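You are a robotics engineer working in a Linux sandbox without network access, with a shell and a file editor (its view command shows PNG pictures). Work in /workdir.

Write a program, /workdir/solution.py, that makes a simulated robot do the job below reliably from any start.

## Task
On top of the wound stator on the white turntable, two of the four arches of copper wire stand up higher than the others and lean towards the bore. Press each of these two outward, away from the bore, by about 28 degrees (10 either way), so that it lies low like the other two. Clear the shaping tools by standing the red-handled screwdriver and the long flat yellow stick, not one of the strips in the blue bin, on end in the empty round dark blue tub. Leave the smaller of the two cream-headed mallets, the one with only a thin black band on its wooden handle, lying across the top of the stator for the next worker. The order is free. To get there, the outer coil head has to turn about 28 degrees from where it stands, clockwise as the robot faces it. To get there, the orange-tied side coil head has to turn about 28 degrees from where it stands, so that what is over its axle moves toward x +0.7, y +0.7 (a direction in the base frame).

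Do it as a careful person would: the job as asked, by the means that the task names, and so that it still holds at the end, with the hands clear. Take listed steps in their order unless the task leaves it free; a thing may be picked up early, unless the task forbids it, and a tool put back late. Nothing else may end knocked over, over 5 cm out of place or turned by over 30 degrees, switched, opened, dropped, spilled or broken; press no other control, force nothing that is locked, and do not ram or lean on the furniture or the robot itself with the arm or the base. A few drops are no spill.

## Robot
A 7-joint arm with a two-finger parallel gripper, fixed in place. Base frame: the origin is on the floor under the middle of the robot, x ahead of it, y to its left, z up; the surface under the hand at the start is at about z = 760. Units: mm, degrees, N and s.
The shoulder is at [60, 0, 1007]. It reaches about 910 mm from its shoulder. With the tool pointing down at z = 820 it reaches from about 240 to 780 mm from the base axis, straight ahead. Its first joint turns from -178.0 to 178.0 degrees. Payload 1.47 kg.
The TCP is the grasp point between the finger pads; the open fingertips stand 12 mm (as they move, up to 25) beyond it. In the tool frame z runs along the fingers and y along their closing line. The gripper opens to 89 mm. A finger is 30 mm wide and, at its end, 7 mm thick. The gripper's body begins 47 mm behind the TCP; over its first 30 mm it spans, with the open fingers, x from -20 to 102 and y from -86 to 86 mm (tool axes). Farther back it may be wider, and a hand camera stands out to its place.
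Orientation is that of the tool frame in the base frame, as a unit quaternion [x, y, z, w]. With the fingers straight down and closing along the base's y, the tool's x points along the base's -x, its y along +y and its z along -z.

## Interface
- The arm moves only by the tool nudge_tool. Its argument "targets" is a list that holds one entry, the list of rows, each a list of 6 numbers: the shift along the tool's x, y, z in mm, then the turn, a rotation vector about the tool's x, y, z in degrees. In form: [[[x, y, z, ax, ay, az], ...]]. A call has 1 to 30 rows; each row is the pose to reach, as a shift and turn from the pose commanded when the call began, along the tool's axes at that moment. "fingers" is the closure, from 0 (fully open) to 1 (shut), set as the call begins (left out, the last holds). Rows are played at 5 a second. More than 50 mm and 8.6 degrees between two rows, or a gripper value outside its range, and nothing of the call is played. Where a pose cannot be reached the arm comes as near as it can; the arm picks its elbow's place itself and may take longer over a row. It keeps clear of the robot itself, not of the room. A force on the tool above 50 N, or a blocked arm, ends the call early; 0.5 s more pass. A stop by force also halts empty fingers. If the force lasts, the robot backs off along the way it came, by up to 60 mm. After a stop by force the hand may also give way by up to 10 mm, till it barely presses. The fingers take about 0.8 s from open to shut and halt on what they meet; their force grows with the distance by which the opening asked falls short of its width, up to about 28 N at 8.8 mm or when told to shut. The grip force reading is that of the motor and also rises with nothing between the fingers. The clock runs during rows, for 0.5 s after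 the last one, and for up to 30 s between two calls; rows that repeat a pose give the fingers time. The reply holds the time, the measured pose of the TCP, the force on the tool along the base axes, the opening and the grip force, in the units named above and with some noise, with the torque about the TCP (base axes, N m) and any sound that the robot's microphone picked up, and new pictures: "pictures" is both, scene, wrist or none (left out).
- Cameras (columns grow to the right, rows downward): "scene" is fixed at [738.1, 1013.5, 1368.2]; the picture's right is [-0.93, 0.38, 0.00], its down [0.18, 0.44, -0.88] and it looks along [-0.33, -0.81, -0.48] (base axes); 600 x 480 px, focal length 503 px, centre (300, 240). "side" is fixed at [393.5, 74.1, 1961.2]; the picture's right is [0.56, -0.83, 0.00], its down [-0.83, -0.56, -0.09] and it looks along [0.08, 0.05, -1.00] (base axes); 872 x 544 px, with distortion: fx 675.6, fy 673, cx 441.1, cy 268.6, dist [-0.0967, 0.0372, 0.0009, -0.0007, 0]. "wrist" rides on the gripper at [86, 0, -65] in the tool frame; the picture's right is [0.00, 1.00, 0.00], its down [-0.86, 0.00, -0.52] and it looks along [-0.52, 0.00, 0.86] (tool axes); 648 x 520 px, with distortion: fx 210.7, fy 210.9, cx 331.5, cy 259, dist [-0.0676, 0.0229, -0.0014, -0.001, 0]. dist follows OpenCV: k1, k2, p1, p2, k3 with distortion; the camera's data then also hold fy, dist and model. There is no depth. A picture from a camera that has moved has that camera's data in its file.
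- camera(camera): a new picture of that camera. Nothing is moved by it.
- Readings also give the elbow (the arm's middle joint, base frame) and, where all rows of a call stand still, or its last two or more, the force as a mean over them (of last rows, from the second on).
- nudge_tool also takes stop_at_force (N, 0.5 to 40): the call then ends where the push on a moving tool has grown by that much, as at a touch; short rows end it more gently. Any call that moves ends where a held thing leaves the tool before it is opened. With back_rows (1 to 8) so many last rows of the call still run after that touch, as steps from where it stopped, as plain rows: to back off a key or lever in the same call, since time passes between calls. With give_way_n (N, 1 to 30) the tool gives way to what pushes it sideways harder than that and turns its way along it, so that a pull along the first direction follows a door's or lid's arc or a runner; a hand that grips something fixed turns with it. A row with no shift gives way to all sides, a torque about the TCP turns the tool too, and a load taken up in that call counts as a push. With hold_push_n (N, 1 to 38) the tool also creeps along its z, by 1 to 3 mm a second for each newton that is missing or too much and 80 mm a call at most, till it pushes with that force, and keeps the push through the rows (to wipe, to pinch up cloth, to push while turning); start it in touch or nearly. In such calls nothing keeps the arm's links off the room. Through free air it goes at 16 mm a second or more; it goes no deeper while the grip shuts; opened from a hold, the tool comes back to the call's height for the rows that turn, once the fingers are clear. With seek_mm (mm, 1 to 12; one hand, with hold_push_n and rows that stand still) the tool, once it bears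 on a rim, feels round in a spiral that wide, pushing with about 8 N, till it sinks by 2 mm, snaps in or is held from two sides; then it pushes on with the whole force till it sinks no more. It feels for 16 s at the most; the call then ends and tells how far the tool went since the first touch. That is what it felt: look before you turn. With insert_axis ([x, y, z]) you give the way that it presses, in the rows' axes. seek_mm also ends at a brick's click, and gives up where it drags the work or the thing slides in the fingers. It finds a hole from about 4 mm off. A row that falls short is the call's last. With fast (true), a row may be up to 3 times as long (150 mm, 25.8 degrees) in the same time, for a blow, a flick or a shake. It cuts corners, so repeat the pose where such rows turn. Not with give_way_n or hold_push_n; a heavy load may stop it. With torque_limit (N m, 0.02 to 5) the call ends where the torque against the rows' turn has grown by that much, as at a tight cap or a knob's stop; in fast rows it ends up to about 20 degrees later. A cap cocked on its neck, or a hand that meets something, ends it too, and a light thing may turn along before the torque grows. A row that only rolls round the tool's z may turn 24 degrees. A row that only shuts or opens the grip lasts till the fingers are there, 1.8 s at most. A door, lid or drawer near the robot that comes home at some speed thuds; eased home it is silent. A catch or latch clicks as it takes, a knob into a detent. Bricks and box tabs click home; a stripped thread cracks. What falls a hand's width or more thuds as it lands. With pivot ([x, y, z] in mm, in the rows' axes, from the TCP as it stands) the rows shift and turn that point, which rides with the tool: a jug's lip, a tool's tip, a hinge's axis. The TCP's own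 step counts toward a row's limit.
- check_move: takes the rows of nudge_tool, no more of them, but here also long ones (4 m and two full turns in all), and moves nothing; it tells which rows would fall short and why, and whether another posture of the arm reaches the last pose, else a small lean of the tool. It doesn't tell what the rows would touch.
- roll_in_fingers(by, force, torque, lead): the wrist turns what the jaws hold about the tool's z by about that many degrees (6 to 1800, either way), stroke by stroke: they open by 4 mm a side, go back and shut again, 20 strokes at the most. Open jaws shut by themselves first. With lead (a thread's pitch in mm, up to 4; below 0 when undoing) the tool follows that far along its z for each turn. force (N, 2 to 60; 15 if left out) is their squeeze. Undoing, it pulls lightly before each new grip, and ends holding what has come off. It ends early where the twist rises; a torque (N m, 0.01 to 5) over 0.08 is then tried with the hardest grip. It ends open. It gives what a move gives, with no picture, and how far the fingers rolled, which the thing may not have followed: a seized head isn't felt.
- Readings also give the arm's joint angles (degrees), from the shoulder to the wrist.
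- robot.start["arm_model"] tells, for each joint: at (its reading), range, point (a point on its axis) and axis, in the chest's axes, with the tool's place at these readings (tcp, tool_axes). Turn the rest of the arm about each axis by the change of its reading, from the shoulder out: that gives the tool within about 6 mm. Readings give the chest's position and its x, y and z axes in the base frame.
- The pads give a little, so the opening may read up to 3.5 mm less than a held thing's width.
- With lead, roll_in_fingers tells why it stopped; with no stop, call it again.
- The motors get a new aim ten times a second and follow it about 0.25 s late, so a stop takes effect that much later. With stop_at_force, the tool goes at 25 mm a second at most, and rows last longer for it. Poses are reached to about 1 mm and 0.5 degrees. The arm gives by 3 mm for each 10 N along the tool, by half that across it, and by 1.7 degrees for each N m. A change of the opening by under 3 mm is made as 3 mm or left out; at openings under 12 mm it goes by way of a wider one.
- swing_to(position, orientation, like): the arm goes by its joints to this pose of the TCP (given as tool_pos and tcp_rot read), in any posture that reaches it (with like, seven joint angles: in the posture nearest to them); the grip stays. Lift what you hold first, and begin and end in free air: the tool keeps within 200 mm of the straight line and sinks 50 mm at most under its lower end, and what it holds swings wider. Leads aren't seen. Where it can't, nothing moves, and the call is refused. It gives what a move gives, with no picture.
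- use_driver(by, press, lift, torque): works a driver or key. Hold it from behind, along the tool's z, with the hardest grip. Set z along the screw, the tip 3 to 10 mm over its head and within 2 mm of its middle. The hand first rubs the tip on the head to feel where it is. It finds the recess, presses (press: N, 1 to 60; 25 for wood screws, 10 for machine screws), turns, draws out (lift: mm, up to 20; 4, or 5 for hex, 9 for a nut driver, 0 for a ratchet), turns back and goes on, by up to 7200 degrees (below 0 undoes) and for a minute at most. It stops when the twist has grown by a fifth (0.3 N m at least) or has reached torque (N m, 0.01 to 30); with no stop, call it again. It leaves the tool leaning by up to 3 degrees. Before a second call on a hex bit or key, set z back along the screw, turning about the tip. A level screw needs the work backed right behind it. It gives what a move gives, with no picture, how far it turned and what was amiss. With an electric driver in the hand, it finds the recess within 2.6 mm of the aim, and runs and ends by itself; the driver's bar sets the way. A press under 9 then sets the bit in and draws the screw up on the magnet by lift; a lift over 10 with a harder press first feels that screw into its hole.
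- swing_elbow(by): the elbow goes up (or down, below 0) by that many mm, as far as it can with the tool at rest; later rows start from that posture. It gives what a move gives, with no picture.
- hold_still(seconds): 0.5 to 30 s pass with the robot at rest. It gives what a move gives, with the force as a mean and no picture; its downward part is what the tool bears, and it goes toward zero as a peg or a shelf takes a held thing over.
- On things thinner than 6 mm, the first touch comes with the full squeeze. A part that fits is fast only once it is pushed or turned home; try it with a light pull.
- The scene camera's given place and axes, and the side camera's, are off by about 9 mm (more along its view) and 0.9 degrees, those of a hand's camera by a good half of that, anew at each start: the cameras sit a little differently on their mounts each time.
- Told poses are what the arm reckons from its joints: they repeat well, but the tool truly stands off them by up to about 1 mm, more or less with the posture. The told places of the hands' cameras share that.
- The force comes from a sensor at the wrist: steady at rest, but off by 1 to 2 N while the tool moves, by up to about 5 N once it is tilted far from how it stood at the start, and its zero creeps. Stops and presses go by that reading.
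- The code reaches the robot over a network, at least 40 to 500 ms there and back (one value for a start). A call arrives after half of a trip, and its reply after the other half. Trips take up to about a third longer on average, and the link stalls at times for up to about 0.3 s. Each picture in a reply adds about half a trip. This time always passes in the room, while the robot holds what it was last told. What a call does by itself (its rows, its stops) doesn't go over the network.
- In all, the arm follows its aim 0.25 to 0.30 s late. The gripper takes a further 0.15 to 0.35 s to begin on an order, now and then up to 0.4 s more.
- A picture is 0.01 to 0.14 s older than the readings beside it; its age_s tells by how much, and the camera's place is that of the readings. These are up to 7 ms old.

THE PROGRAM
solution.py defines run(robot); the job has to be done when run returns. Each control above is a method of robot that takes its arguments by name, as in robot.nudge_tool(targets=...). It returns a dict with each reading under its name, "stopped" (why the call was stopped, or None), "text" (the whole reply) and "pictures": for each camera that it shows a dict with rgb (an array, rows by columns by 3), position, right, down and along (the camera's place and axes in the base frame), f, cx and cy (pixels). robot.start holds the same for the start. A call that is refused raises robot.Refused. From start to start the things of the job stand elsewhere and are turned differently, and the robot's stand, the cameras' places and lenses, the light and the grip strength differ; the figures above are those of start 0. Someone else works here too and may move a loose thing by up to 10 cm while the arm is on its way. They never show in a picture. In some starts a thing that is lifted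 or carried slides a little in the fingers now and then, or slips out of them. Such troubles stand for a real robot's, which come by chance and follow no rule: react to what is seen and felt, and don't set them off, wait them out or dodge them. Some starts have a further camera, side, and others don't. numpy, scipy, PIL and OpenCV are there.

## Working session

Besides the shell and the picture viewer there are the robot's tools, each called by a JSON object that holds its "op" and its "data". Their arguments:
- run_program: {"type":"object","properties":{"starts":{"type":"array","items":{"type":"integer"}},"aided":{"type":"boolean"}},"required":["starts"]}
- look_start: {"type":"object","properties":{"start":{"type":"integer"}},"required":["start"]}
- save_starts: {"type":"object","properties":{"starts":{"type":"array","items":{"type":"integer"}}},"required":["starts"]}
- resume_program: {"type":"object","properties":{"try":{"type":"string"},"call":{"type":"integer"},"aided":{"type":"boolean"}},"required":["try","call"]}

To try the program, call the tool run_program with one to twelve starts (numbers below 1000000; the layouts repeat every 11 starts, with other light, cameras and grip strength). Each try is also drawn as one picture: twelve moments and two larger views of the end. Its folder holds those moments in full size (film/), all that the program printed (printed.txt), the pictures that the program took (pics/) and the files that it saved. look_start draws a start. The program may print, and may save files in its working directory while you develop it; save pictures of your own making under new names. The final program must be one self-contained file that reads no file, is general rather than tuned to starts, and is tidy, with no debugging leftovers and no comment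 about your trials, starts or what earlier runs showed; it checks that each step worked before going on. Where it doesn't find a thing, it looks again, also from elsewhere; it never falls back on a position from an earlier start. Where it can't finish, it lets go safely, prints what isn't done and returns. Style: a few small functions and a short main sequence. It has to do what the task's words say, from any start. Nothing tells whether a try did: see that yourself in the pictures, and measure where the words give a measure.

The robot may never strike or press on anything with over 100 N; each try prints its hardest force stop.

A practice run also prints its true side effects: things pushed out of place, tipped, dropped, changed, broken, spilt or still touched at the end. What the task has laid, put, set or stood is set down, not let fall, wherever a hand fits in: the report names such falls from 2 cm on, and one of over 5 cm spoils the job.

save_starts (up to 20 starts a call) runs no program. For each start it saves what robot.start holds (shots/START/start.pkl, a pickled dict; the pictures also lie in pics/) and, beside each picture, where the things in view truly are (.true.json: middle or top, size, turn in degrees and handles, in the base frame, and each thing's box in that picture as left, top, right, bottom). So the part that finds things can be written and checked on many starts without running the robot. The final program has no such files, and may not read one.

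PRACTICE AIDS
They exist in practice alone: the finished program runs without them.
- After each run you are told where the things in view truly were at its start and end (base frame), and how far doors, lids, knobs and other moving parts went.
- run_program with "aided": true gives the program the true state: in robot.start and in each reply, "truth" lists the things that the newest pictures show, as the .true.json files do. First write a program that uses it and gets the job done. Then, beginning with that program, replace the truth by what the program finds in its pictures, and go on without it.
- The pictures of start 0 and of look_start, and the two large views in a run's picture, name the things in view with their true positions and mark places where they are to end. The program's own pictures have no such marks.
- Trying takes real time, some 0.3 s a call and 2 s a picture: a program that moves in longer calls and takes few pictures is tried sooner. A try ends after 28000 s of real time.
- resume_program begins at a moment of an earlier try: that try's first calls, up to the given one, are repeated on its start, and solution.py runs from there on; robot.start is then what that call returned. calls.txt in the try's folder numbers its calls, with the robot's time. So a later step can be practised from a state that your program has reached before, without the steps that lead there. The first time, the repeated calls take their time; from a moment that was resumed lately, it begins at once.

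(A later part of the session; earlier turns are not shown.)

```bash
cd /workdir && cat dev/p2_eye.py
```

```text
# ---------------------------------------------------------------- pictures and depth

# Each colour is ln(red / green) and ln(green / blue), then how far each of the two may stray.
COLOURS = {
    "red": (0.75, 0.05, 0.40, 0.17), "steel": (0.08, 0.03, 0.20, 0.17), "yellow": (0.20, 0.72, 0.27, 0.32),
    "wood": (0.30, 0.33, 0.22, 0.18), "cream": (0.10, 0.22, 0.18, 0.20), "copper": (0.72, 0.20, 0.36, 0.28),
    "navy": (-0.11, -0.42, 0.20, 0.26),
}


class Picture:
    """A wrist picture. `fix` is the camera's mounting error (shift and turn), shared by all pictures."""

    def __init__(self, data, fix, opening):
        self.rgb, self.lens, self.fix, self.maps = np.asarray(data["rgb"], np.uint8), data, fix, {}
        self.told = Pose(np.array(data["position"]), np.column_stack([data["right"], data["down"], data["along"]]))
        rows, columns = np.indices(self.rgb.shape[:2])
        u, v = np.abs(columns - data["cx"]) / data["f"], (rows - data["cy"]) / data["fy"]
        fingers = (u > opening / 230 - 0.05) & (v > opening / 500 + 0.55 * (u - 0.2 - opening / 200).clip(0))
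        self.clear = (~fingers & (v < 0.66)).astype(np.float32)

    @property
    def pose(self):
        return Pose(self.told.p + self.told.R @ self.fix[:3], self.told.R @ turn(self.fix[3:], 1))

    def sample(self, image, points):
        """The values of a picture-sized image at the places where these points show."""
        lens, (at, R) = self.lens, self.pose
        seen = np.atleast_2d(((points - at) @ R).T).T.reshape(-1, points.shape[-2], 3)
        x, y = (np.clip(seen[..., k] / np.maximum(seen[..., 2], 1e-3), -9, 9) for k in (0, 1))
        k1, k2, p1, p2, k3 = lens["dist"]
        r2 = x * x + y * y
        scale = 1 + r2 * (k1 + r2 * (k2 + r2 * k3))
        u = (x * scale + 2 * p1 * x * y + p2 * (r2 + 2 * x * x)) * lens["f"] + lens["cx"]
        v = (y * scale + p1 * (r2 + 2 * y * y) + 2 * p2 * x * y) * lens["fy"] + lens["cy"]
        values = cv2.remap(image, np.float32(u), np.float32(v), cv2.INTER_CUBIC)
        return values.reshape(points.shape[:-1] + image.shape[2:])

    def shows(self, colour, points):
        """How well each point has a colour (0 to 1), and whether it is in clear view."""
        if colour not in self.maps:
            light = np.log(cv2.GaussianBlur(np.float32(self.rgb), (0, 0), 0.7) + 8)
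            off = (light[..., :2] - light[..., 1:] - COLOURS[colour][:2]) / COLOURS[colour][2:]
            self.maps[colour] = np.float32(np.dstack([self.clear / (1 + (off ** 2).sum(-1) ** 3), self.clear]))
        return np.moveaxis(self.sample(self.maps[colour], points), -1, 0)

    def texture(self, points):
        """The picture resampled at a grid of points, with its shadows lifted, and the part in clear view."""
        return np.uint8(255 * (self.sample(self.rgb, points) / 255) ** 0.6), self.sample(self.clear, points) > 0.99


def landmarks(picture):
    """Features of the picture laid flat on the bench: places, turns and descriptors."""
    step = (picture.pose.p[2] - BENCH) / 300
    points = grid(level(picture.pose.p, BENCH), 450 * step, step)
    image, clear = picture.texture(points)
    keys, codes = cv2.SIFT_create(1500, contrastThreshold=0.02).detectAndCompute(
        cv2.cvtColor(image, cv2.COLOR_RGB2GRAY), cv2.erode(np.uint8(clear), np.ones((9, 9))))
    places = points[0, 0] + step * np.array([[key.pt[0] - 0.25, key.pt[1] - 0.25, 0] for key in keys]).reshape(-1, 3)
    return places, np.array([key.angle for key in keys]), codes


def shared_rays(pictures):
    """For each pair of pictures, the rays of the features that both show, in the cameras' own axes."""
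    marked = [(picture, *landmarks(picture)) for picture in pictures]
    for (a, at_a, turn_a, codes_a), (b, at_b, turn_b, codes_b) in itertools.combinations(marked, 2):
        if min(len(at_a), len(at_b)) < 10 or np.linalg.norm(a.pose.p - b.pose.p) < 40:
            continue
        i, j = np.array([(best.queryIdx, best.trainIdx) for best, second in cv2.BFMatcher().knnMatch(
            codes_a, codes_b, k=2) if best.distance < 0.75 * second.distance], int).reshape(-1, 2).T
        alike = (spread(at_a[i] - at_b[j]) < 60) & (np.abs(wrap(turn_a[i] - turn_b[j])) < 25)
        yield a, b, (at_a[i[alike]] - a.pose.p) @ a.pose.R, (at_b[j[alike]] - b.pose.p) @ b.pose.R


def calibrate(pictures):
    """Sets the camera's mounting error so that the rays of shared features meet."""
    pairs, fix = list(shared_rays(pictures)), pictures[0].fix

    def misses(guess):
        fix[:] = guess
        errors = [guess / [12, 12, 12, 1, 1, 1]]
        for a, b, rays_a, rays_b in pairs:
            base = unit(b.pose.p - a.pose.p)
            u, v = (rays @ view.pose.R.T / np.linalg.norm(rays, axis=1)[:, None]
                    for view, rays in ((a, rays_a), (b, rays_b)))
            errors.append(a.lens["f"] * (np.cross(u, v) @ base) / np.sqrt(2 - (u @ base) ** 2 - (v @ base) ** 2))
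        return np.concatenate(errors)

    for scale in (3, 0.5):
        fix[:] = least_squares(misses, fix.copy(), loss="cauchy", f_scale=scale).x


def stereo(a, b, focal=190):
    """The points in space that two pictures from above agree on."""
    base = b.pose.p - a.pose.p
    right = unit(base)
    down = unit(np.cross(-UP, right))
    u, v = np.meshgrid(np.arange(-440, 300) / focal, np.arange(-280, 280) / focal)
    rays = u[..., None] * right + v[..., None] * down + np.cross(right, down)
    (image_a, clear_a), (image_b, clear_b) = a.texture(a.pose.p + rays), b.texture(b.pose.p + rays)
    shift = cv2.StereoSGBM_create(8, 144, 5, 600, 4800, 1, 31, 15, 120, 1).compute(image_a, image_b) / 16
    rows, columns = np.nonzero((shift > 8) & clear_a)
    shift = shift[rows, columns]
    points = a.pose.p + rays[rows, columns] * (focal * np.linalg.norm(base) / shift)[:, None]
    return points[clear_b[rows, np.int32(columns - shift)] & (points[:, 2] > BENCH) & (points[:, 2] < HIGH_CREST + 20)]


# ---------------------------------------------------------------- finding things

# A shape: its middle's height, the least score that counts as seeing it, where along its axis it ends, where it has
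# its main colour, its half thickness, and its parts (each a colour, a share in the score and an outline).
Shape = namedtuple("Shape", "name height least ends coloured girth parts")
Spot = namedtuple("Spot", "p axis score")


def bar(outline, start=-np.inf, end=np.inf):
    """The signed distance from a stretch of a flat shape, given as (place along its axis, half width) pairs."""
    along, half = np.array(outline, float).T
    return lambda x, y: np.where((x < start) | (x > end), np.inf, np.max(
        [along[0] - x, x - along[-1], np.abs(y) - np.interp(x, along, half)], 0))


def ring(inner, outer):
    return lambda x, y: np.maximum(inner - np.hypot(x, y), np.hypot(x, y) - outer)


HANDLE = (-43, 8), (-39, 11.5), (-15, 12), (18, 11), (30, 8.5), (39, 9.5), (43, 7)
BLADE = (-72.5, 3), (-65, 9.5), (50, 8.3), (62, 5.5), (72.5, 0.5)
STATOR = Shape("wound stator", COILS, 0.4, (-72, 72), None, None, (("copper", 1.0, ring(47, 72)),))
TUB = Shape("dark blue tub", TUB_RIM, 0.4, (-50, 50), None, None, (("navy", 1.0, ring(25, TUB_RADIUS)),))
SCREWDRIVER = Shape("red screwdriver", BENCH + 12, 0.55, (-43, 112), (-35, 35), 11, (
    ("red", 0.4, bar(HANDLE, end=-10)), ("red", 0.4, bar(HANDLE, start=-10)),
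    ("steel", 0.2, bar([(47, 2.7), (112, 2.7)]))))
STICK = Shape("yellow stick", BENCH + 7, 0.62, (-72.5, 72.5), (-55, 55), 8, (
    ("yellow", 0.35, bar(BLADE, end=-48)), ("yellow", 0.3, bar(BLADE, -48, 48)), ("yellow", 0.35, bar(BLADE, 48))))
MALLET = Shape("small mallet", BENCH + 18, 0.55, (-145, 145), None, 26, (
    ("cream", 0.4, bar([(-145, 24), (-139, 30), (-113, 30), (-107, 24)])),
    ("wood", 0.3, bar([(-105, 9.5), (-30, 12.5), (50, 15.3)], end=40)),
    ("wood", 0.3, bar([(0, 15.3), (145, 14.8)], 40))))


def stencil(distance):
    """Weights that add up a shape's inside and take off a band round it."""
    inside, band = np.clip(-distance / 3, 0, 1), np.clip(distance / 3, 0, 1) * (distance < 9)
    return inside / inside.sum() - band / band.sum()


def contrast(pictures, colour, points, weights):
    """How much better the points of positive weight have a colour than those of negative weight."""
    like, clear = np.mean([picture.shows(colour, points) for picture in pictures], 0)
    return sum(like[side] @ weights[side] / max(clear[side] @ np.abs(weights[side]), 0.3)
               for side in (weights > 0, weights < 0))


def joint(shape, scores):
    """One score from those of a shape's parts; it is low unless all parts are there."""
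    return np.prod([(0.05 + 0.95 * np.maximum(score, -0.04)) ** part[1] for part, score in zip(shape.parts, scores)], 0)


def search(pictures, shape, centre, half, shunned=(), step=3.0):
    """The place and turn within a square where a shape fits best, roughly. Nearer pictures count more."""
    points = grid(level(centre, shape.height), half + shape.ends[1], step)
    allowed = np.all([spread(points) < 950] + [spread(points - place) > 60 for place in shunned], 0)
    nearness = np.array([(500 / np.linalg.norm(points - picture.pose.p, axis=2)) ** 4 for picture in pictures])
    patch, maps, best = grid(np.zeros(3), step * (shape.ends[1] // step + 5), step), {}, Spot(centre, heading(0), 0)
    for colour in {part[0] for part in shape.parts}:
        like, clear = np.sum([picture.shows(colour, points) * near for picture, near in zip(pictures, nearness)], 0)
        maps[colour] = np.float32(like / np.maximum(clear, 0.01))
    for angle in [0] if shape in (STATOR, TUB) else range(0, 360, 5):
        x, y = patch @ heading(angle), patch @ heading(angle + 90)
        scores = allowed * joint(shape, [cv2.filter2D(maps[colour], -1, stencil(distance(x, y)))
                                         for colour, _, distance in shape.parts])
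        if scores.max() > best.score:
            best = Spot(points.reshape(-1, 3)[scores.argmax()], heading(angle), scores.max())
    return best


def flat_score(pictures, shape):
    """A function that tells how well a shape fits the pictures at a place and with an axis."""
    x, y, _ = grid(np.zeros(3), shape.ends[1] + 10, 1.5).reshape(-1, 3).T
    parts = [(colour, stencil(distance(x, y))) for colour, _, distance in shape.parts]
    parts = [(colour, np.column_stack([x, y])[weights != 0], weights[weights != 0]) for colour, weights in parts]
    return lambda p, axis: joint(shape, [contrast(pictures, colour, p + xy @ [axis, unit(np.cross(UP, axis))], weights)
                                         for colour, xy, weights in parts])


def tub_score(pictures):
    """The same for the tub, whose outline is its rim on the far side and its foot on the near side."""
    offsets = np.repeat([-5, -3, -1, 1, 3, 5], 90)
    outward = heading(np.tile(np.arange(0, 360, 4.0), 6))
    weights = -np.sign(offsets) / (offsets > 0).sum()

    def score(picture, p):
        near = outward @ (picture.pose.p - p) > TUB_RADIUS
        points = p + outward * (TUB_RADIUS - TUB_TAPER * near + offsets)[:, None] - np.outer(near, UP) * (TUB_RIM - BENCH)
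        return contrast([picture], "navy", points, weights)

    return lambda p, axis: np.mean([score(picture, p) for picture in pictures])


def fit(pictures, shape, spot):
    """Refines a spot. Two or more pictures also give a long thing's height and slope."""
    score = tub_score(pictures) if shape is TUB else flat_score(pictures, shape)
    count = 2 if shape in (STATOR, TUB) else 5 if len(pictures) > 1 else 3

    def moved(change):
        x, y, swing, rise, slope = np.r_[change, np.zeros(5 - count)]
        return spot.p + [x, y, rise], unit(turn(UP, swing) @ spot.axis + UP * np.radians(slope))

    simplex = np.vstack([np.zeros(count), 3 * np.eye(count)]) - 3 / (count + 1)
    best = minimize(lambda change: -score(*moved(change)), np.zeros(count), method="Nelder-Mead",
                    options=dict(initial_simplex=simplex, xatol=0.1, fatol=1e-4, maxfev=500))
    return Spot(*moved(best.x), -best.fun)


def spot_in(pictures, shape, centre, half):
    """Searches and refines, trying a long thing either way round."""
    rough = search(pictures, shape, centre, half)
    ways = (1, -1) if shape in (SCREWDRIVER, STICK) else (1,)
    return max((fit(pictures, shape, rough._replace(axis=way * rough.axis)) for way in ways), key=lambda s: s.score)


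def raised_side(points, centre):
    """The bearing toward which the ring of coil heads stands highest; it lies between the two raised arches."""
    points = points[(np.abs(spread(points - centre) - 47) < 15) & (points[:, 2] > COILS - 10)]
    sectors = np.round(bearing(points - centre) / 15) % 24
    crests = np.array([(15 * k, min(np.percentile(points[sectors == k, 2], 85), LOW_CREST + 8))
                       for k in range(24) if (sectors == k).sum() > 30])
    if len(crests) < 18:
        raise Trouble("the coil heads are not seen well enough")
    slope = np.linalg.lstsq(heading(crests[:, 0]) + UP, crests[:, 1], rcond=None)[0]
    if spread(slope) < 2.5:
        raise Trouble("no coil heads are seen to stand high")
    return bearing(slope)
```

```bash
cd /workdir && cat dev/p3_room.py dev/p9_log.py dev/build.sh dev/clean.py
```

```text
# ---------------------------------------------------------------- keeping clear

def hand_balls(opening):
    """Balls (x, y, z, radius) in tool axes that cover the camera, the gripper and the wrist."""
    balls = [(93, 0, -82, 21), (60, 0, -108, 12), (-43, 0, -100, 26), (0, 0, -180, 42), (0, 0, -230, 45)]
    for side in (-1, 1):
        balls += [(0, side * (opening / 2 + 2), -8, 14), (0, side * (40 + 0.4 * opening), -48, 13),
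                  (4, side * 26, -66, 27), (4, side * 26, -100, 29), (0, side * 12, -130, 40)]
    return np.array(balls, float)


def string(start, end, radius):
    """A row of balls, or of upright columns, between two points."""
    return np.column_stack([np.linspace(start, end, 12), np.full(12, radius)])


def placed(balls, pose):
    return np.column_stack([pose.p + balls[:, :3] @ pose.R.T, balls[:, 3]])


def gap(balls, columns):
    """The least distance from balls to upright columns (x, y, top, radius)."""
    away = balls[:, None, :3] - columns[:, :3]
    side, over = spread(away) - columns[:, 3], away[..., 2]
    distance = np.hypot(side.clip(0), over.clip(0)) + np.maximum(side, over).clip(None, 0)
    return (distance - balls[:, 3:]).min(initial=np.inf)


class Cell:
    """The arm, and what is known of the things round it."""

    def __init__(self, robot):
        self.arm, self.refused = Arm(robot), robot.Refused
        self.fix = np.zeros(6)
        self.album = [Picture(robot.start["pictures"]["wrist"], self.fix, self.arm.width)]
        self.seen, self.known, self.tried = {}, {}, []
        self.clutter, self.load = np.zeros((0, 4)), np.zeros((0, 4))
        self.taken_from = self.high_side = None

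    def snap(self):
        self.arm.play(np.zeros((1, 3)), pictures="wrist")
        return Picture(self.arm.reply["pictures"]["wrist"], self.fix, self.arm.width)

    def scan(self, pictures):
        """Notes as clutter what two stereo pairs see standing on the bench, and returns all their points."""
        clouds = [stereo(a, b) for a, b in itertools.combinations(pictures, 2)]
        cells, votes = np.unique(np.vstack([np.unique(cloud // 8, axis=0) for cloud in clouds]),
                                 axis=0, return_counts=True)
        tops = np.insert(cells[votes > 1] * 8 + 4, 3, 3, axis=1)
        tops = np.vstack([self.clutter, tops[(tops[:, 2] > BENCH + 20) & (spread(tops) < 1050)]])
        tops = tops[np.argsort(-tops[:, 2])]
        self.clutter = tops[np.unique(tops[:, :2], axis=0, return_index=True)[1]]
        for columns in self.known.values():
            self.forget(columns)
        return np.vstack(clouds)

    def forget(self, columns):
        """Drops the clutter that belongs to a thing which is known better."""
        apart = spread(self.clutter[:, None] - columns) - columns[:, 3]
        self.clutter = self.clutter[(apart > 16).all(1)]

    def mark(self, shape, columns):
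        self.known[shape] = np.array(columns, float)
        self.forget(self.known[shape])

    def room(self, balls):
        """The least distance from balls to the bench and to all that stands on it."""
        return gap(balls, np.vstack([[0, 0, BENCH - 6, 5000], self.clutter, *self.known.values()]))

    def room_at(self, joints, opening=None):
        """The room that the forearm, the hand and its load have in a posture."""
        pose, points, axes = self.arm.chain(joints)
        forearm = string(points[4], points[4] - 250 * axes[4], 58)[::3]
        hand = hand_balls(self.arm.width if opening is None else opening)
        return self.room(np.vstack([forearm, placed(np.vstack([hand, self.load]), pose)]))


def route(arm, goal, rise):
    """Postures by which the wrist turns evenly while the tool goes up by `rise`, round the base and down."""
    end = arm.chain(goal)[0].p
    count = int(np.ceil(np.abs((goal - arm.joints) / [60, 60, 60, 60, 45, 45, 120]).max()))
    stops = []
    for share in np.linspace(0, 1, count + 1)[slice(None) if rise else slice(1, -1)]:
        reach, angle, z = (a + share * (b - a) for a, b in (
            (spread(arm.p), spread(end)), (bearing(arm.p), bearing(end)), (arm.p[2], end[2])))
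        seed = arm.joints + share * (goal - arm.joints)
        tries = (arm.solve(Pose(level((reach + extra) * heading(angle), z + rise), None), seed)
                 for extra in (0, -50, 50, -100, 100, -150))
        stops.append(next((joints for joints in tries if arm.margin(joints) > 3), seed))
    return stops + [goal]


def travel(cell, pose, goal=None):
    """Swings to a pose by the lowest route that keeps clear."""
    arm = cell.arm
    goal = arm.posture(pose) if goal is None else goal
    if goal is None:
        raise Trouble("a place is out of reach")
    for rise in range(0, 301, 50):
        stops = route(arm, goal, rise)
        passed = [joints for a, b in zip([arm.joints] + stops, stops) for joints in np.linspace(a, b, 8)]
        if min(map(cell.room_at, passed)) < min(cell.room_at(arm.joints), cell.room_at(goal), 30) - 3:
            continue
        try:
            for joints in stops:
                arm.swing(pose if joints is goal else arm.chain(joints)[0], joints)
            return
        except cell.refused:
            continue
    raise Trouble("there is no clear way")


# ---------------------------------------------------------------- looking

def view(cell, point, distance, yaw=0, tilt=31):
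    """A picture with the camera aimed at a point; it stands farther off or farther in where the hand needs that."""
    R = tilted(heading(bearing(point) + yaw), tilt)
    for back, inward in itertools.product((0, 50, 100, 150), (0, 50, -50, 100, 150)):
        pose = Pose(point - R @ (LENS_AT + (distance + back) * LENS_ALONG) - inward * heading(bearing(point)), R)
        joints = cell.arm.posture(pose)
        if joints is not None and cell.room_at(joints) > 25:
            travel(cell, pose, joints)
            return cell.snap()
    raise Trouble("a place cannot be looked at")


def survey(cell, bearings, distance):
    return [view(cell, level(500 * heading(angle), BENCH), distance, -0.4 * angle) for angle in bearings]


def close_views(cell, point, z):
    """Three pictures from above and round a point."""
    middle = level(point * min(1, 680 / spread(point)), BENCH)
    return [view(cell, middle + 55 * heading(bearing(middle) + angle), z - BENCH) for angle in (180, 60, -60)]


def stator_views(cell, point):
    slants = (230, -90, 11), (200, 0, 11), (200, 90, 11), (200, 0, 51), (190, 0, 31)
    return [view(cell, level(point, COILS), *slant) for slant in slants]


def locate(cell, shape):
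    """Finds a thing afresh from close by, and returns the pictures. Failing that, it surveys the bench anew."""
    shunned = []
    for attempt in range(4):
        if attempt % 2:
            cell.album = survey(cell, (55, 20, -15, -50) if attempt == 1 else (-70, -35, 0, 35, 70), 480)
        if attempt or shape not in cell.seen:
            cell.seen[shape] = search(cell.album, shape, 450 * heading(0), 600, shunned, step=4.0)
        guess = cell.seen[shape].p
        pictures = close_views(cell, guess, 1260 if shape is STATOR else 1160)
        spot = spot_in(pictures, shape, guess, 130)
        if spot.score > shape.least and abs(spot.p[2] - shape.height) < 20:
            cell.seen[shape] = spot
            return pictures
        if attempt:
            shunned.append(guess)
    raise Trouble(f"the {shape.name} is not to be seen")


def still_there(cell, shape, slack):
    """Whether a thing shows where it was found, from where the hand is now."""
    before = cell.seen[shape]
    now = fit([cell.snap()], shape, before)
    return now.score > 0.5 * shape.least and spread(now.p - before.p) < slack and now.axis @ before.axis > 0.99




import pickle, time, sys as _sys
_A, _PICS, _TRUTH = [], [], {}
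def _fmt(x):
    if isinstance(x, Spot): return f"Spot({x.p.round(1).tolist()} yaw {bearing(x.axis):.0f} sl {np.degrees(np.arcsin(x.axis[2])):.1f} s {x.score:.2f})"
    if isinstance(x, Shape): return x.name.split()[-1]
    if isinstance(x, Pose): return f"Pose({x.p.round().astype(int).tolist()} g{np.degrees(np.arccos(np.clip(-x.R[2,2],-1,1))):.0f} az{bearing(x.R[:,2]):.0f} camz{x.R[2,0]:.1f})"
    if isinstance(x, Grasp): return f"Grasp({x.key[1:]} {x.joints.round().astype(int).tolist()})"
    if isinstance(x, Stance): return f"foot{x.foot}"
    if isinstance(x, np.ndarray): return str(x.round(1).tolist()) if x.size < 8 else f"{x[0].round().tolist()}..{x[-1].round().tolist()}"
    if isinstance(x, (list, tuple)): return '[' + ' '.join(map(_fmt, x)) + ']'
    if isinstance(x, Picture): return f"#{x.number}"
    if isinstance(x, (Cell, Arm)): return ''
    if isinstance(x, float): return f"{x:.1f}"
    return str(x)
def _log(*x):
    r = _A[0].reply if _A else {}
    with open('log.txt', 'a') as f: print(r.get('t'), *x, file=f)
def _state():
    r = _A[0].reply; return f"| p {r['tool_pos']} F {r['ft_force']} w {r['gripper_width']}"
def _wrap(owner, name, state=False):
    f = owner[name] if isinstance(owner, dict) else getattr(owner, name)
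    def g(*a, **k):
        try: out = f(*a, **k)
        except Exception as e:
            _log('!!', name, _fmt(a), repr(e), _state()); raise
        _log(name, _fmt(a), '->', _fmt(out), _state() if state else ''); return out
    owner.__setitem__(name, g) if isinstance(owner, dict) else setattr(owner, name, g)
_read = Arm.read
def _guard(self, reply):
    if not _A: _A.append(self)
    out = _read(self, reply)
    if reply['t'] > 1500: raise SystemError('watchdog')
    if out: _log('  stop:', str(reply['stopped'])[:60], _state()) if 'touch' not in _sys._getframe(3).f_code.co_name else None
    for t in reply.get('truth') or []: _TRUTH[t['name']] = t
    return out
Arm.read = _guard
_pinit = Picture.__init__
def _pic(self, data, fix, opening):
    _pinit(self, data, fix, opening); self.number = len(_PICS); _PICS.append(dict(data, width=opening, truth=list(_TRUTH.values())))
Picture.__init__ = _pic
_swing = Arm.swing
def _sw(self, pose, joints):
    try: _swing(self, pose, joints)
    except Exception as e: _log('!! swing', _fmt(pose), _fmt(joints), 'from', _fmt(self.joints), repr(e)); raise
    if np.abs(self.joints - joints).max() > 20: _log('  swing off', _fmt(joints), _fmt(self.joints))
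Arm.swing = _sw
_fit = fit
def fit(pictures, shape, spot):
    out = _fit(pictures, shape, spot)
    if len(pictures) == 1: _log('  glance', _fmt(pictures), _fmt(out), 'off', round(float(spread(out.p - spot.p)), 1))
    return out
for _n in ('spot_in', 'raised_side', 'plan_standing', 'lying_pose', 'mallet_on_stator', 'tools_in_tub', 'standing'): _wrap(globals(), _n)
for _n in ('crest_height', 'leave_crest', 'pick_up', 'carry_over_tub', 'let_go', 'back_off', 'stand_tool', 'lay_mallet', 'press_coil_heads'): _wrap(globals(), _n, True)
_wrap(Arm, 'land', True)
_run = run
def run(robot):
    try: _run(robot)
    finally:
        _log('cpu', round(time.process_time()), 'fix', _FIX[0].round(1)); pickle.dump((_PICS, _FIX[0]), open('pics.pkl', 'wb'))
_FIX = []
_cinit = Cell.__init__
def _ci(self, robot): _cinit(self, robot); _FIX.append(self.fix)
Cell.__init__ = _ci
cd /workdir
cat dev/p0_head.py dev/p1_arm2.py dev/p2_eye.py dev/p3_room.py dev/p4_job.py > dev/clean.py
if [ "$1" = clean ]; then cp dev/clean.py solution.py; else cat dev/clean.py dev/p9_log.py $2 > solution.py; fi
python -c "import ast;ast.parse(open('solution.py').read())" && wc -l solution.py
"""Press the stator's two raised coil heads down, stand the shaping tools in the tub, lay the mallet on top.

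Everything is found with the wrist camera. Lengths are in mm and angles in degrees, in the robot's base frame.
"""
import itertools
from collections import namedtuple

import cv2
import numpy as np
from scipy.optimize import least_squares, minimize
from scipy.spatial.transform import Rotation

UP = np.array([0.0, 0.0, 1.0])
FLAT = np.array([1.0, 1.0, 0.0])

OPENING = 89.0
FINGERTIP = 24.0
LENS_AT = np.array([86.0, 0.0, -65.0])
LENS_ALONG = np.array([-0.518, 0.0, 0.855])

BENCH = 760.0
TUB_FLOOR, TUB_RIM = BENCH + 4, BENCH + 85
TUB_RADIUS, TUB_MOUTH, TUB_TAPER = 49.5, 47.0, 6.5
COILS, LOW_CREST, HIGH_CREST = BENCH + 208, BENCH + 216, BENCH + 233

Pose = namedtuple("Pose", "p R")


class Trouble(Exception):
    """A step did not go as it should."""


# ---------------------------------------------------------------- geometry

def unit(v):
    return np.asarray(v, float) / np.linalg.norm(v)


def heading(angle):
    angle = np.radians(angle)
    return np.stack([np.cos(angle), np.sin(angle), np.zeros_like(angle)], -1)


def bearing(v):
    return np.degrees(np.arctan2(v[..., 1], v[..., 0]))


def spread(v):
    """The horizontal length of vectors."""
    return np.hypot(v[..., 0], v[..., 1])


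def wrap(angle):
    return (angle + 180) % 360 - 180


def turn(axis, angle):
    return Rotation.from_rotvec(np.asarray(axis) * angle, degrees=True).as_matrix()


def level(point, z):
    return np.array([point[0], point[1], z])


def raised(pose, by):
    return Pose(pose.p + UP * by, pose.R)


def tilted(toward, tilt):
    """Tool axes with the camera on the side `toward` and the fingers swung that way from straight down."""
    down = np.column_stack([toward, np.cross(-UP, toward), -UP])
    return turn(down[:, 1], tilt) @ down


def grid(centre, half, step):
    """A level square of points round a centre."""
    x, y = np.meshgrid(*[np.arange(-half, half + step / 2, step)] * 2)
    return centre + np.dstack([x, y, np.zeros_like(x)])


# ---------------------------------------------------------------- the arm

class Arm:
    """Moves in base coordinates, and keeps the newest readings."""

    def __init__(self, robot):
        self.robot = robot
        self.model = {key: np.array(value, float) for key, value in robot.start["arm_model"].items()}
        self.chest = np.array(robot.start["chest position"], float)
        self.read(robot.start)

    def read(self, reply):
        self.reply = reply
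        self.p = np.array(reply["tool_pos"], float)
        self.R = Rotation.from_quat(reply["tcp_rot"]).as_matrix()
        self.joints = np.array(reply["joint angles"], float)
        self.width = reply["gripper_width"]
        return bool(reply["stopped"])

    def play(self, shifts, **options):
        """Plays shifts from the commanded pose; True if the call was stopped early."""
        rows = np.hstack([np.array(shifts) @ self.R, np.zeros((len(shifts), 3))])
        return self.read(self.robot.nudge_tool(targets=[rows.tolist()], **options))

    def slide(self, shift, step=15.0, **options):
        """Goes straight, by about `step` a row, and settles; True if stopped on the way."""
        count = int(np.clip(np.ceil(np.linalg.norm(shift) / step), 1, 29))
        return self.play(np.outer(np.minimum(np.arange(1, count + 2) / count, 1), shift), **options)

    def touch(self, lowest, expected=np.inf, step=2.0):
        """Lowers the tool till it meets something; True if it does. An unexpected touch is felt for again."""
< truncated lines 348-788 >
...  return [view(cell, level(point, COILS), *slant) for slant in slants]


def locate(cell, shape):
    """Finds a thing afresh from close by, and returns the pictures. Failing that, it surveys the bench anew."""
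    shunned = []
    for attempt in range(4):
        if attempt % 2:
            cell.album = survey(cell, (55, 20, -15, -50) if attempt == 1 else (-70, -35, 0, 35, 70), 480)
        if attempt or shape not in cell.seen:
            cell.seen[shape] = search(cell.album, shape, 450 * heading(0), 600, shunned, step=4.0)
        guess = cell.seen[shape].p
        pictures = close_views(cell, guess, 1260 if shape is STATOR else 1160)
        spot = spot_in(pictures, shape, guess, 130)
        if spot.score > shape.least and abs(spot.p[2] - shape.height) < 20:
            cell.seen[shape] = spot
            return pictures
        if attempt:
            shunned.append(guess)
    raise Trouble(f"the {shape.name} is not to be seen")


def still_there(cell, shape, slack):
    """Whether a thing shows where it was found, from where the hand is now."""
    before = cell.seen[shape]
    now = fit([cell.snap()], shape, before)
    return now.score > 0.5 * shape.least and spread(now.p - before.p) < slack and now.axis @ before.axis > 0.99


# ---------------------------------------------------------------- pressing the coil heads

def find_stator(cell):
    pictures = locate(cell, STATOR)
    centre = cell.seen[STATOR].p
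    cell.mark(STATOR, [[*level(centre, HIGH_CREST), 83], [*level(centre, BENCH + 24), 102]])
    return pictures


def crest_height(cell, angle, radius, across=None):
    """Touches an arch from above with shut fingers, their long side along the bearing `across`."""
    arm, across = cell.arm, angle if across is None else across
    point = level(cell.seen[STATOR].p + radius * heading(angle), HIGH_CREST + FINGERTIP + 14)
    outward = np.sign(heading(across) @ point) or 1
    travel(cell, Pose(point, tilted(outward * heading(across), 0)))
    if not arm.touch(LOW_CREST + FINGERTIP - 14):
        raise Trouble("no coil head is felt")
    return arm.p[2]


def leave_crest(arm, angle):
    arm.slide(UP * 15 - 6 * heading(angle))
    arm.slide(UP * (HIGH_CREST + FINGERTIP + 25 - arm.p[2]))


def press_coil_heads(cell):
    """Presses the outer arch, and then the side arch that it overlaps, to the height of the low ones."""
    arm = cell.arm
    arm.grip(OPENING)
    above = find_stator(cell)
    if cell.high_side is None:
        pictures = stator_views(cell, cell.seen[STATOR].p)
        calibrate(cell.album + above + pictures)
        cell.seen[STATOR] = spot_in(pictures, STATOR, cell.seen[STATOR].p, 40)
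        cell.high_side = raised_side(cell.scan(pictures), cell.seen[STATOR].p)
        cell.album += above
    outer, side = cell.high_side - 51, cell.high_side + 39
    arm.grip(0)
    low = crest_height(cell, outer + 180, 58)
    leave_crest(arm, outer + 180)
    for angle, radius in (outer, 50), (side, 44):
        crest_height(cell, angle, radius)
        for _ in range(12):
            if arm.p[2] < low + 0.3 or arm.slide(3 * (0.7 * heading(angle) - UP)):
                break
        leave_crest(arm, angle)
    for angle in side, outer:
        height = crest_height(cell, angle, 58, side)
        leave_crest(arm, angle)
        if height > low + 5:
            raise Trouble("a coil head still stands high")


# ---------------------------------------------------------------- taking and letting go

Grasp = namedtuple("Grasp", "pose joints width key")


def grasps(cell, shape, along, width, tilts):
    """Scored ways to take a lying thing at a place along its axis, with the fingertips down on the bench."""
    spot, arm = cell.seen[shape], cell.arm
    point, toward = spot.p + along * spot.axis, unit(spot.axis * FLAT)
    for side, tilt in itertools.product((1, -1), tilts):
        R = tilted(side * toward, side * tilt)
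        z = BENCH + (FINGERTIP - 2) * -R[2, 2] + 15 * abs(R[2, 0])
        pose = Pose(point + R[:, 2] * (z - point[2]) / R[2, 2], R)
        joints = arm.posture(pose)
        if joints is None or arm.margin(arm.solve(raised(pose, 60), joints)) < 5:
            continue
        room, key = cell.room_at(joints, width + 22), (shape.name, along, side, tilt)
        if room > -3:
            score = min(room, 12) + min(arm.margin(joints), 20) / 4 - 15 * abs(R[:, 2] @ spot.axis)
            yield score - 3 * cell.tried.count(key), Grasp(pose, joints, width, key)


def in_hand(pose, spot, along):
    """A place along a lying thing's axis, in the tool axes of a grasp that has centred it."""
    return pose.R.T @ (spot.p + along * spot.axis - pose.p) * [1, 0, 1]


def check_grip(cell, grasp):
    if abs(cell.arm.width - grasp.width) > 4.5:
        raise Trouble("the thing is not in the fingers")


def pick_up(cell, shape, grasp):
    """Takes a thing, and returns the pose at which the fingers shut."""
    arm, spot = cell.arm, cell.seen[shape]
    cell.tried.append(grasp.key)
    arm.grip(grasp.width + 22)
    hover = raised(grasp.pose, 60)
    travel(cell, hover, arm.solve(hover, grasp.joints))
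    if not still_there(cell, shape, 7):
        raise Trouble(f"the {shape.name} has been moved")
    arm.land(grasp.pose.p[2], 4)
    arm.slide(UP * 2)
    arm.grip(0)
    check_grip(cell, grasp)
    cell.taken_from = Pose(arm.p, arm.R)
    cell.load = string(*(in_hand(cell.taken_from, spot, end) for end in shape.ends), shape.girth)
    arm.slide(UP * 10, step=4)
    arm.slide(UP * 55)
    check_grip(cell, grasp)
    return cell.taken_from


def let_go(cell):
    cell.arm.grip(cell.arm.width + 22)
    cell.load, cell.taken_from = np.zeros((0, 4)), None


def back_off(cell):
    """After trouble: puts what the hand holds back where it lay, and lifts the hand clear."""
    arm = cell.arm
    if cell.taken_from is not None and arm.width > 3:
        try:
            arm.slide(UP * np.clip(1080 - arm.p[2], 0, 110))
            travel(cell, raised(cell.taken_from, 40))
        except (Trouble, cell.refused):
            pass
        for _ in range(4):
            if arm.touch(max(arm.p[2] - 100, BENCH + 10), step=4.0):
                break
    let_go(cell)
    arm.slide(UP * np.clip(1080 - arm.p[2], 0, 110))


# ---------------------------------------------------------------- standing the tools in the tub

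# A stance: where along its axis a tool is taken, how wide it is there, where its foot is, how it is to lean
# on the rim, how thick it is toward the rim, and the turns about its own axis in which it may stand.
Stance = namedtuple("Stance", "along width foot lean thickness spins")
STANCES = {
    SCREWDRIVER: [Stance(68, 6, -43, 0, 17, range(0, 360, 30))],
    STICK: [Stance(-40, 18.5, 72.5, 8, 3.5, (0, 180)), Stance(38, 17, -72.5, 8, 3.5, (0, 180))],
}


def standing(pictures, tub, shape):
    """Columns along a tool that stands in the tub, or None. Every way for it to stand is tried on the pictures."""
    disc = grid(np.zeros(3), 48, 4).reshape(-1, 3)
    feet = disc[(spread(disc) < 42) & (disc % 8 == 0).all(1)] + level(tub, TUB_FLOOR)
    axes = disc[spread(disc) < TUB_MOUTH] + level(tub, TUB_RIM) - feet[:, None]
    axes /= np.linalg.norm(axes, axis=2, keepdims=True)
    best, colour = (0.3, None), shape.parts[0][0]
    for foot in {stance.foot for stance in STANCES[shape]}:
        shown = [picture.shows(colour, feet[:, None] + abs(along - foot) * axes)[0]
                 for picture in pictures for along in np.linspace(*shape.coloured, 8)]
        scores = np.mean(shown, 0)
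        i, j = np.unravel_index(scores.argmax(), scores.shape)
        if scores[i, j] > best[0]:
            best = scores[i, j], string(feet[i], feet[i] + np.ptp(shape.ends) * axes[i, j], shape.girth)
    return best[1]


def tools_in_tub(cell):
    """Finds the tub, and tells which tools stand in it."""
    pictures = locate(cell, TUB)
    tub = cell.seen[TUB].p
    cell.mark(TUB, [[*tub, TUB_RADIUS]])
    for shape in STANCES:
        cell.known.pop(shape, None)
        columns = standing(pictures, tub, shape)
        if columns is not None:
            cell.mark(shape, columns)
    cell.scan(pictures)
    return [shape for shape in STANCES if shape in cell.known]


def upright_pose(cell, shape, stance, held):
    """The best pose, posture and lean direction for standing a tool that is taken in the pose `held`, or None."""
    arm, spot, tub = cell.arm, cell.seen[shape], cell.seen[TUB].p
    foot = in_hand(held, spot, stance.foot)
    axis = unit(in_hand(held, spot, stance.along) - foot)
    erect = np.array([np.cross([0, 1, 0], axis), [0, 1, 0], axis])
    offset = TUB_MOUTH - stance.thickness - (TUB_RIM - TUB_FLOOR) * np.tan(np.radians(stance.lean))
    others = np.vstack([np.zeros((0, 4))] + [cell.known[other] for other in STANCES if other in cell.known])
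    hand, body, options = hand_balls(stance.width + 22), string(foot, foot + 140 * axis, shape.girth), []
    for angle, spin in itertools.product(range(0, 360, 15), stance.spins):
        R = turn(heading(angle + 90), stance.lean) @ turn(UP, angle + spin) @ erect
        pose = Pose(level(tub + offset * heading(angle), TUB_FLOOR) - R @ foot, R)
        room = min(cell.room(placed(hand, pose)), gap(placed(body, pose), others))
        if room > 0 and spread(pose.p - 250 * R[:, 2]) < 620:
            options.append((min(room, 14) + 3 * R[:, 2] @ unit(tub * FLAT), pose, heading(angle)))
    for _, pose, toward in sorted(options, key=lambda option: -option[0])[:60]:
        joints = arm.posture(pose)
        hover = None if joints is None else arm.solve(raised(pose, 110), joints)
        if min(arm.margin(joints), arm.margin(hover)) > 12 and np.abs(hover - joints).max() < 35:
            if cell.room_at(joints, stance.width + 22) > 0 or len(cell.load):
                return pose, hover, toward
    return None


def plan_standing(cell, shape):
    """The best stance and grasp from which a tool can be stood in the tub."""
    options = [(score, stance, grasp) for stance in STANCES[shape] for score, grasp in grasps(
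        cell, shape, stance.along, stance.width, np.sign(stance.foot) * np.array([0, 10, 20, 30]))]
    for _, stance, grasp in sorted(options, key=lambda option: -option[0]):
        if upright_pose(cell, shape, stance, grasp.pose):
            return stance, grasp
    raise Trouble(f"the hand has no room to take the {shape.name} to the tub")


def carry_over_tub(cell, shape, stance, held):
    """Brings the tool upright over the tub, following the tub if that is moved; returns the way it is to lean."""
    for _ in range(3):
        plan = upright_pose(cell, shape, stance, held)
        if plan is None:
            break
        pose, joints, toward = plan
        travel(cell, Pose(pose.p + UP * 110 - 8 * toward, pose.R), joints)
        if still_there(cell, TUB, 9):
            return pose, toward
        tools_in_tub(cell)
    raise Trouble("the tub cannot be reached")


def stand_tool(cell, shape):
    arm = cell.arm
    arm.grip(OPENING)
    if shape in tools_in_tub(cell):
        return
    cell.scan(locate(cell, shape))
    cell.forget(string(*(cell.seen[shape].p + end * cell.seen[shape].axis for end in shape.ends), 4))
    stance, grasp = plan_standing(cell, shape)
    pose, toward = carry_over_tub(cell, shape, stance, pick_up(cell, shape, grasp))
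    check_grip(cell, grasp)
    arm.land(pose.p[2], 12)
    arm.slide(UP * 1.5)
    arm.slide((pose.p - arm.p) * FLAT, step=3)
    arm.touch(arm.p[2] - 6, arm.p[2] - 1.5, step=1.0)
    let_go(cell)
    arm.slide(turn(np.cross(UP, toward), stance.lean) @ UP * 75 - 15 * arm.R[:, 2])
    arm.grip(OPENING)
    if shape not in tools_in_tub(cell):
        raise Trouble(f"the {shape.name} does not stand in the tub")


# ---------------------------------------------------------------- laying the mallet

BALANCE, MALLET_SLOPE, HANDLE_DEPTH = -35, 3, 10


def mallet_on_stator(cell):
    pictures = find_stator(cell)
    centre = cell.seen[STATOR].p
    spot = spot_in(pictures, MALLET._replace(height=LOW_CREST + HANDLE_DEPTH), centre, 60)
    balanced = spread(spot.p + BALANCE * spot.axis - centre) < 35
    return spot.score > 0.8 * MALLET.least and balanced and abs(spot.p[2] - LOW_CREST) < 35


def lying_pose(cell, held):
    """The pose that lays the mallet level across the stator, in the dips between its arches."""
    arm, spot = cell.arm, cell.seen[MALLET]
    rest = in_hand(held, spot, BALANCE + 10)
    levelled = turn(unit(np.cross(spot.axis, UP)), MALLET_SLOPE) @ held.R
    options = []
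    for angle in (cell.high_side or 0) - 6 + np.arange(0, 360, 90):
        R = turn(UP, angle - bearing(spot.axis)) @ levelled
        pose = Pose(level(cell.seen[STATOR].p, LOW_CREST + HANDLE_DEPTH) - R @ rest, R)
        joints = arm.posture(pose)
        if arm.margin(joints) > 12:
            options.append((np.abs(joints - arm.joints).max(), pose))
    if not options:
        raise Trouble("the stator cannot be reached")
    return min(options, key=lambda option: option[0])[1]


def lay_mallet(cell):
    arm = cell.arm
    arm.grip(OPENING)
    if mallet_on_stator(cell):
        return
    cell.scan(locate(cell, MALLET))
    cell.forget(string(*(cell.seen[MALLET].p + end * cell.seen[MALLET].axis for end in MALLET.ends), 8))
    _, grasp = max(grasps(cell, MALLET, BALANCE, 25, (0, 12, -12)), key=lambda option: option[0], default=(0, None))
    if grasp is None:
        raise Trouble("the hand has no room to take the mallet")
    held = pick_up(cell, MALLET, grasp)
    for _ in range(3):
        pose = lying_pose(cell, held)
        travel(cell, raised(pose, 70))
        if still_there(cell, STATOR, 14):
            break
        find_stator(cell)
    else:
        raise Trouble("the stator does not stay put")
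    check_grip(cell, grasp)
    arm.land(pose.p[2], 18)
    let_go(cell)
    arm.slide(UP * 70)
    arm.grip(OPENING)
    if not mallet_on_stator(cell):
        raise Trouble("the mallet does not lie on the stator")


# ---------------------------------------------------------------- the job

def look_round(cell):
    cell.album += survey(cell, (-35, 0, 35), 560)
    calibrate(cell.album)


def persist(cell, step, *things):
    """Tries a step a few times; returns the last trouble if it never worked."""
    for _ in range(4):
        try:
            return step(cell, *things)
        except (Trouble, cell.refused) as trouble:
            reason = str(trouble)
        back_off(cell)
    return reason


def run(robot):
    cell = Cell(robot)
    steps = [("looking over the bench", look_round), ("pressing the coil heads down", press_coil_heads),
             ("standing the screwdriver in the tub", stand_tool, SCREWDRIVER),
             ("standing the stick in the tub", stand_tool, STICK), ("laying the mallet on the stator", lay_mallet)]
    for name, *step in steps:
        reason = persist(cell, *step)
        if reason:
            print(f"Not done: {name} ({reason}).")
```

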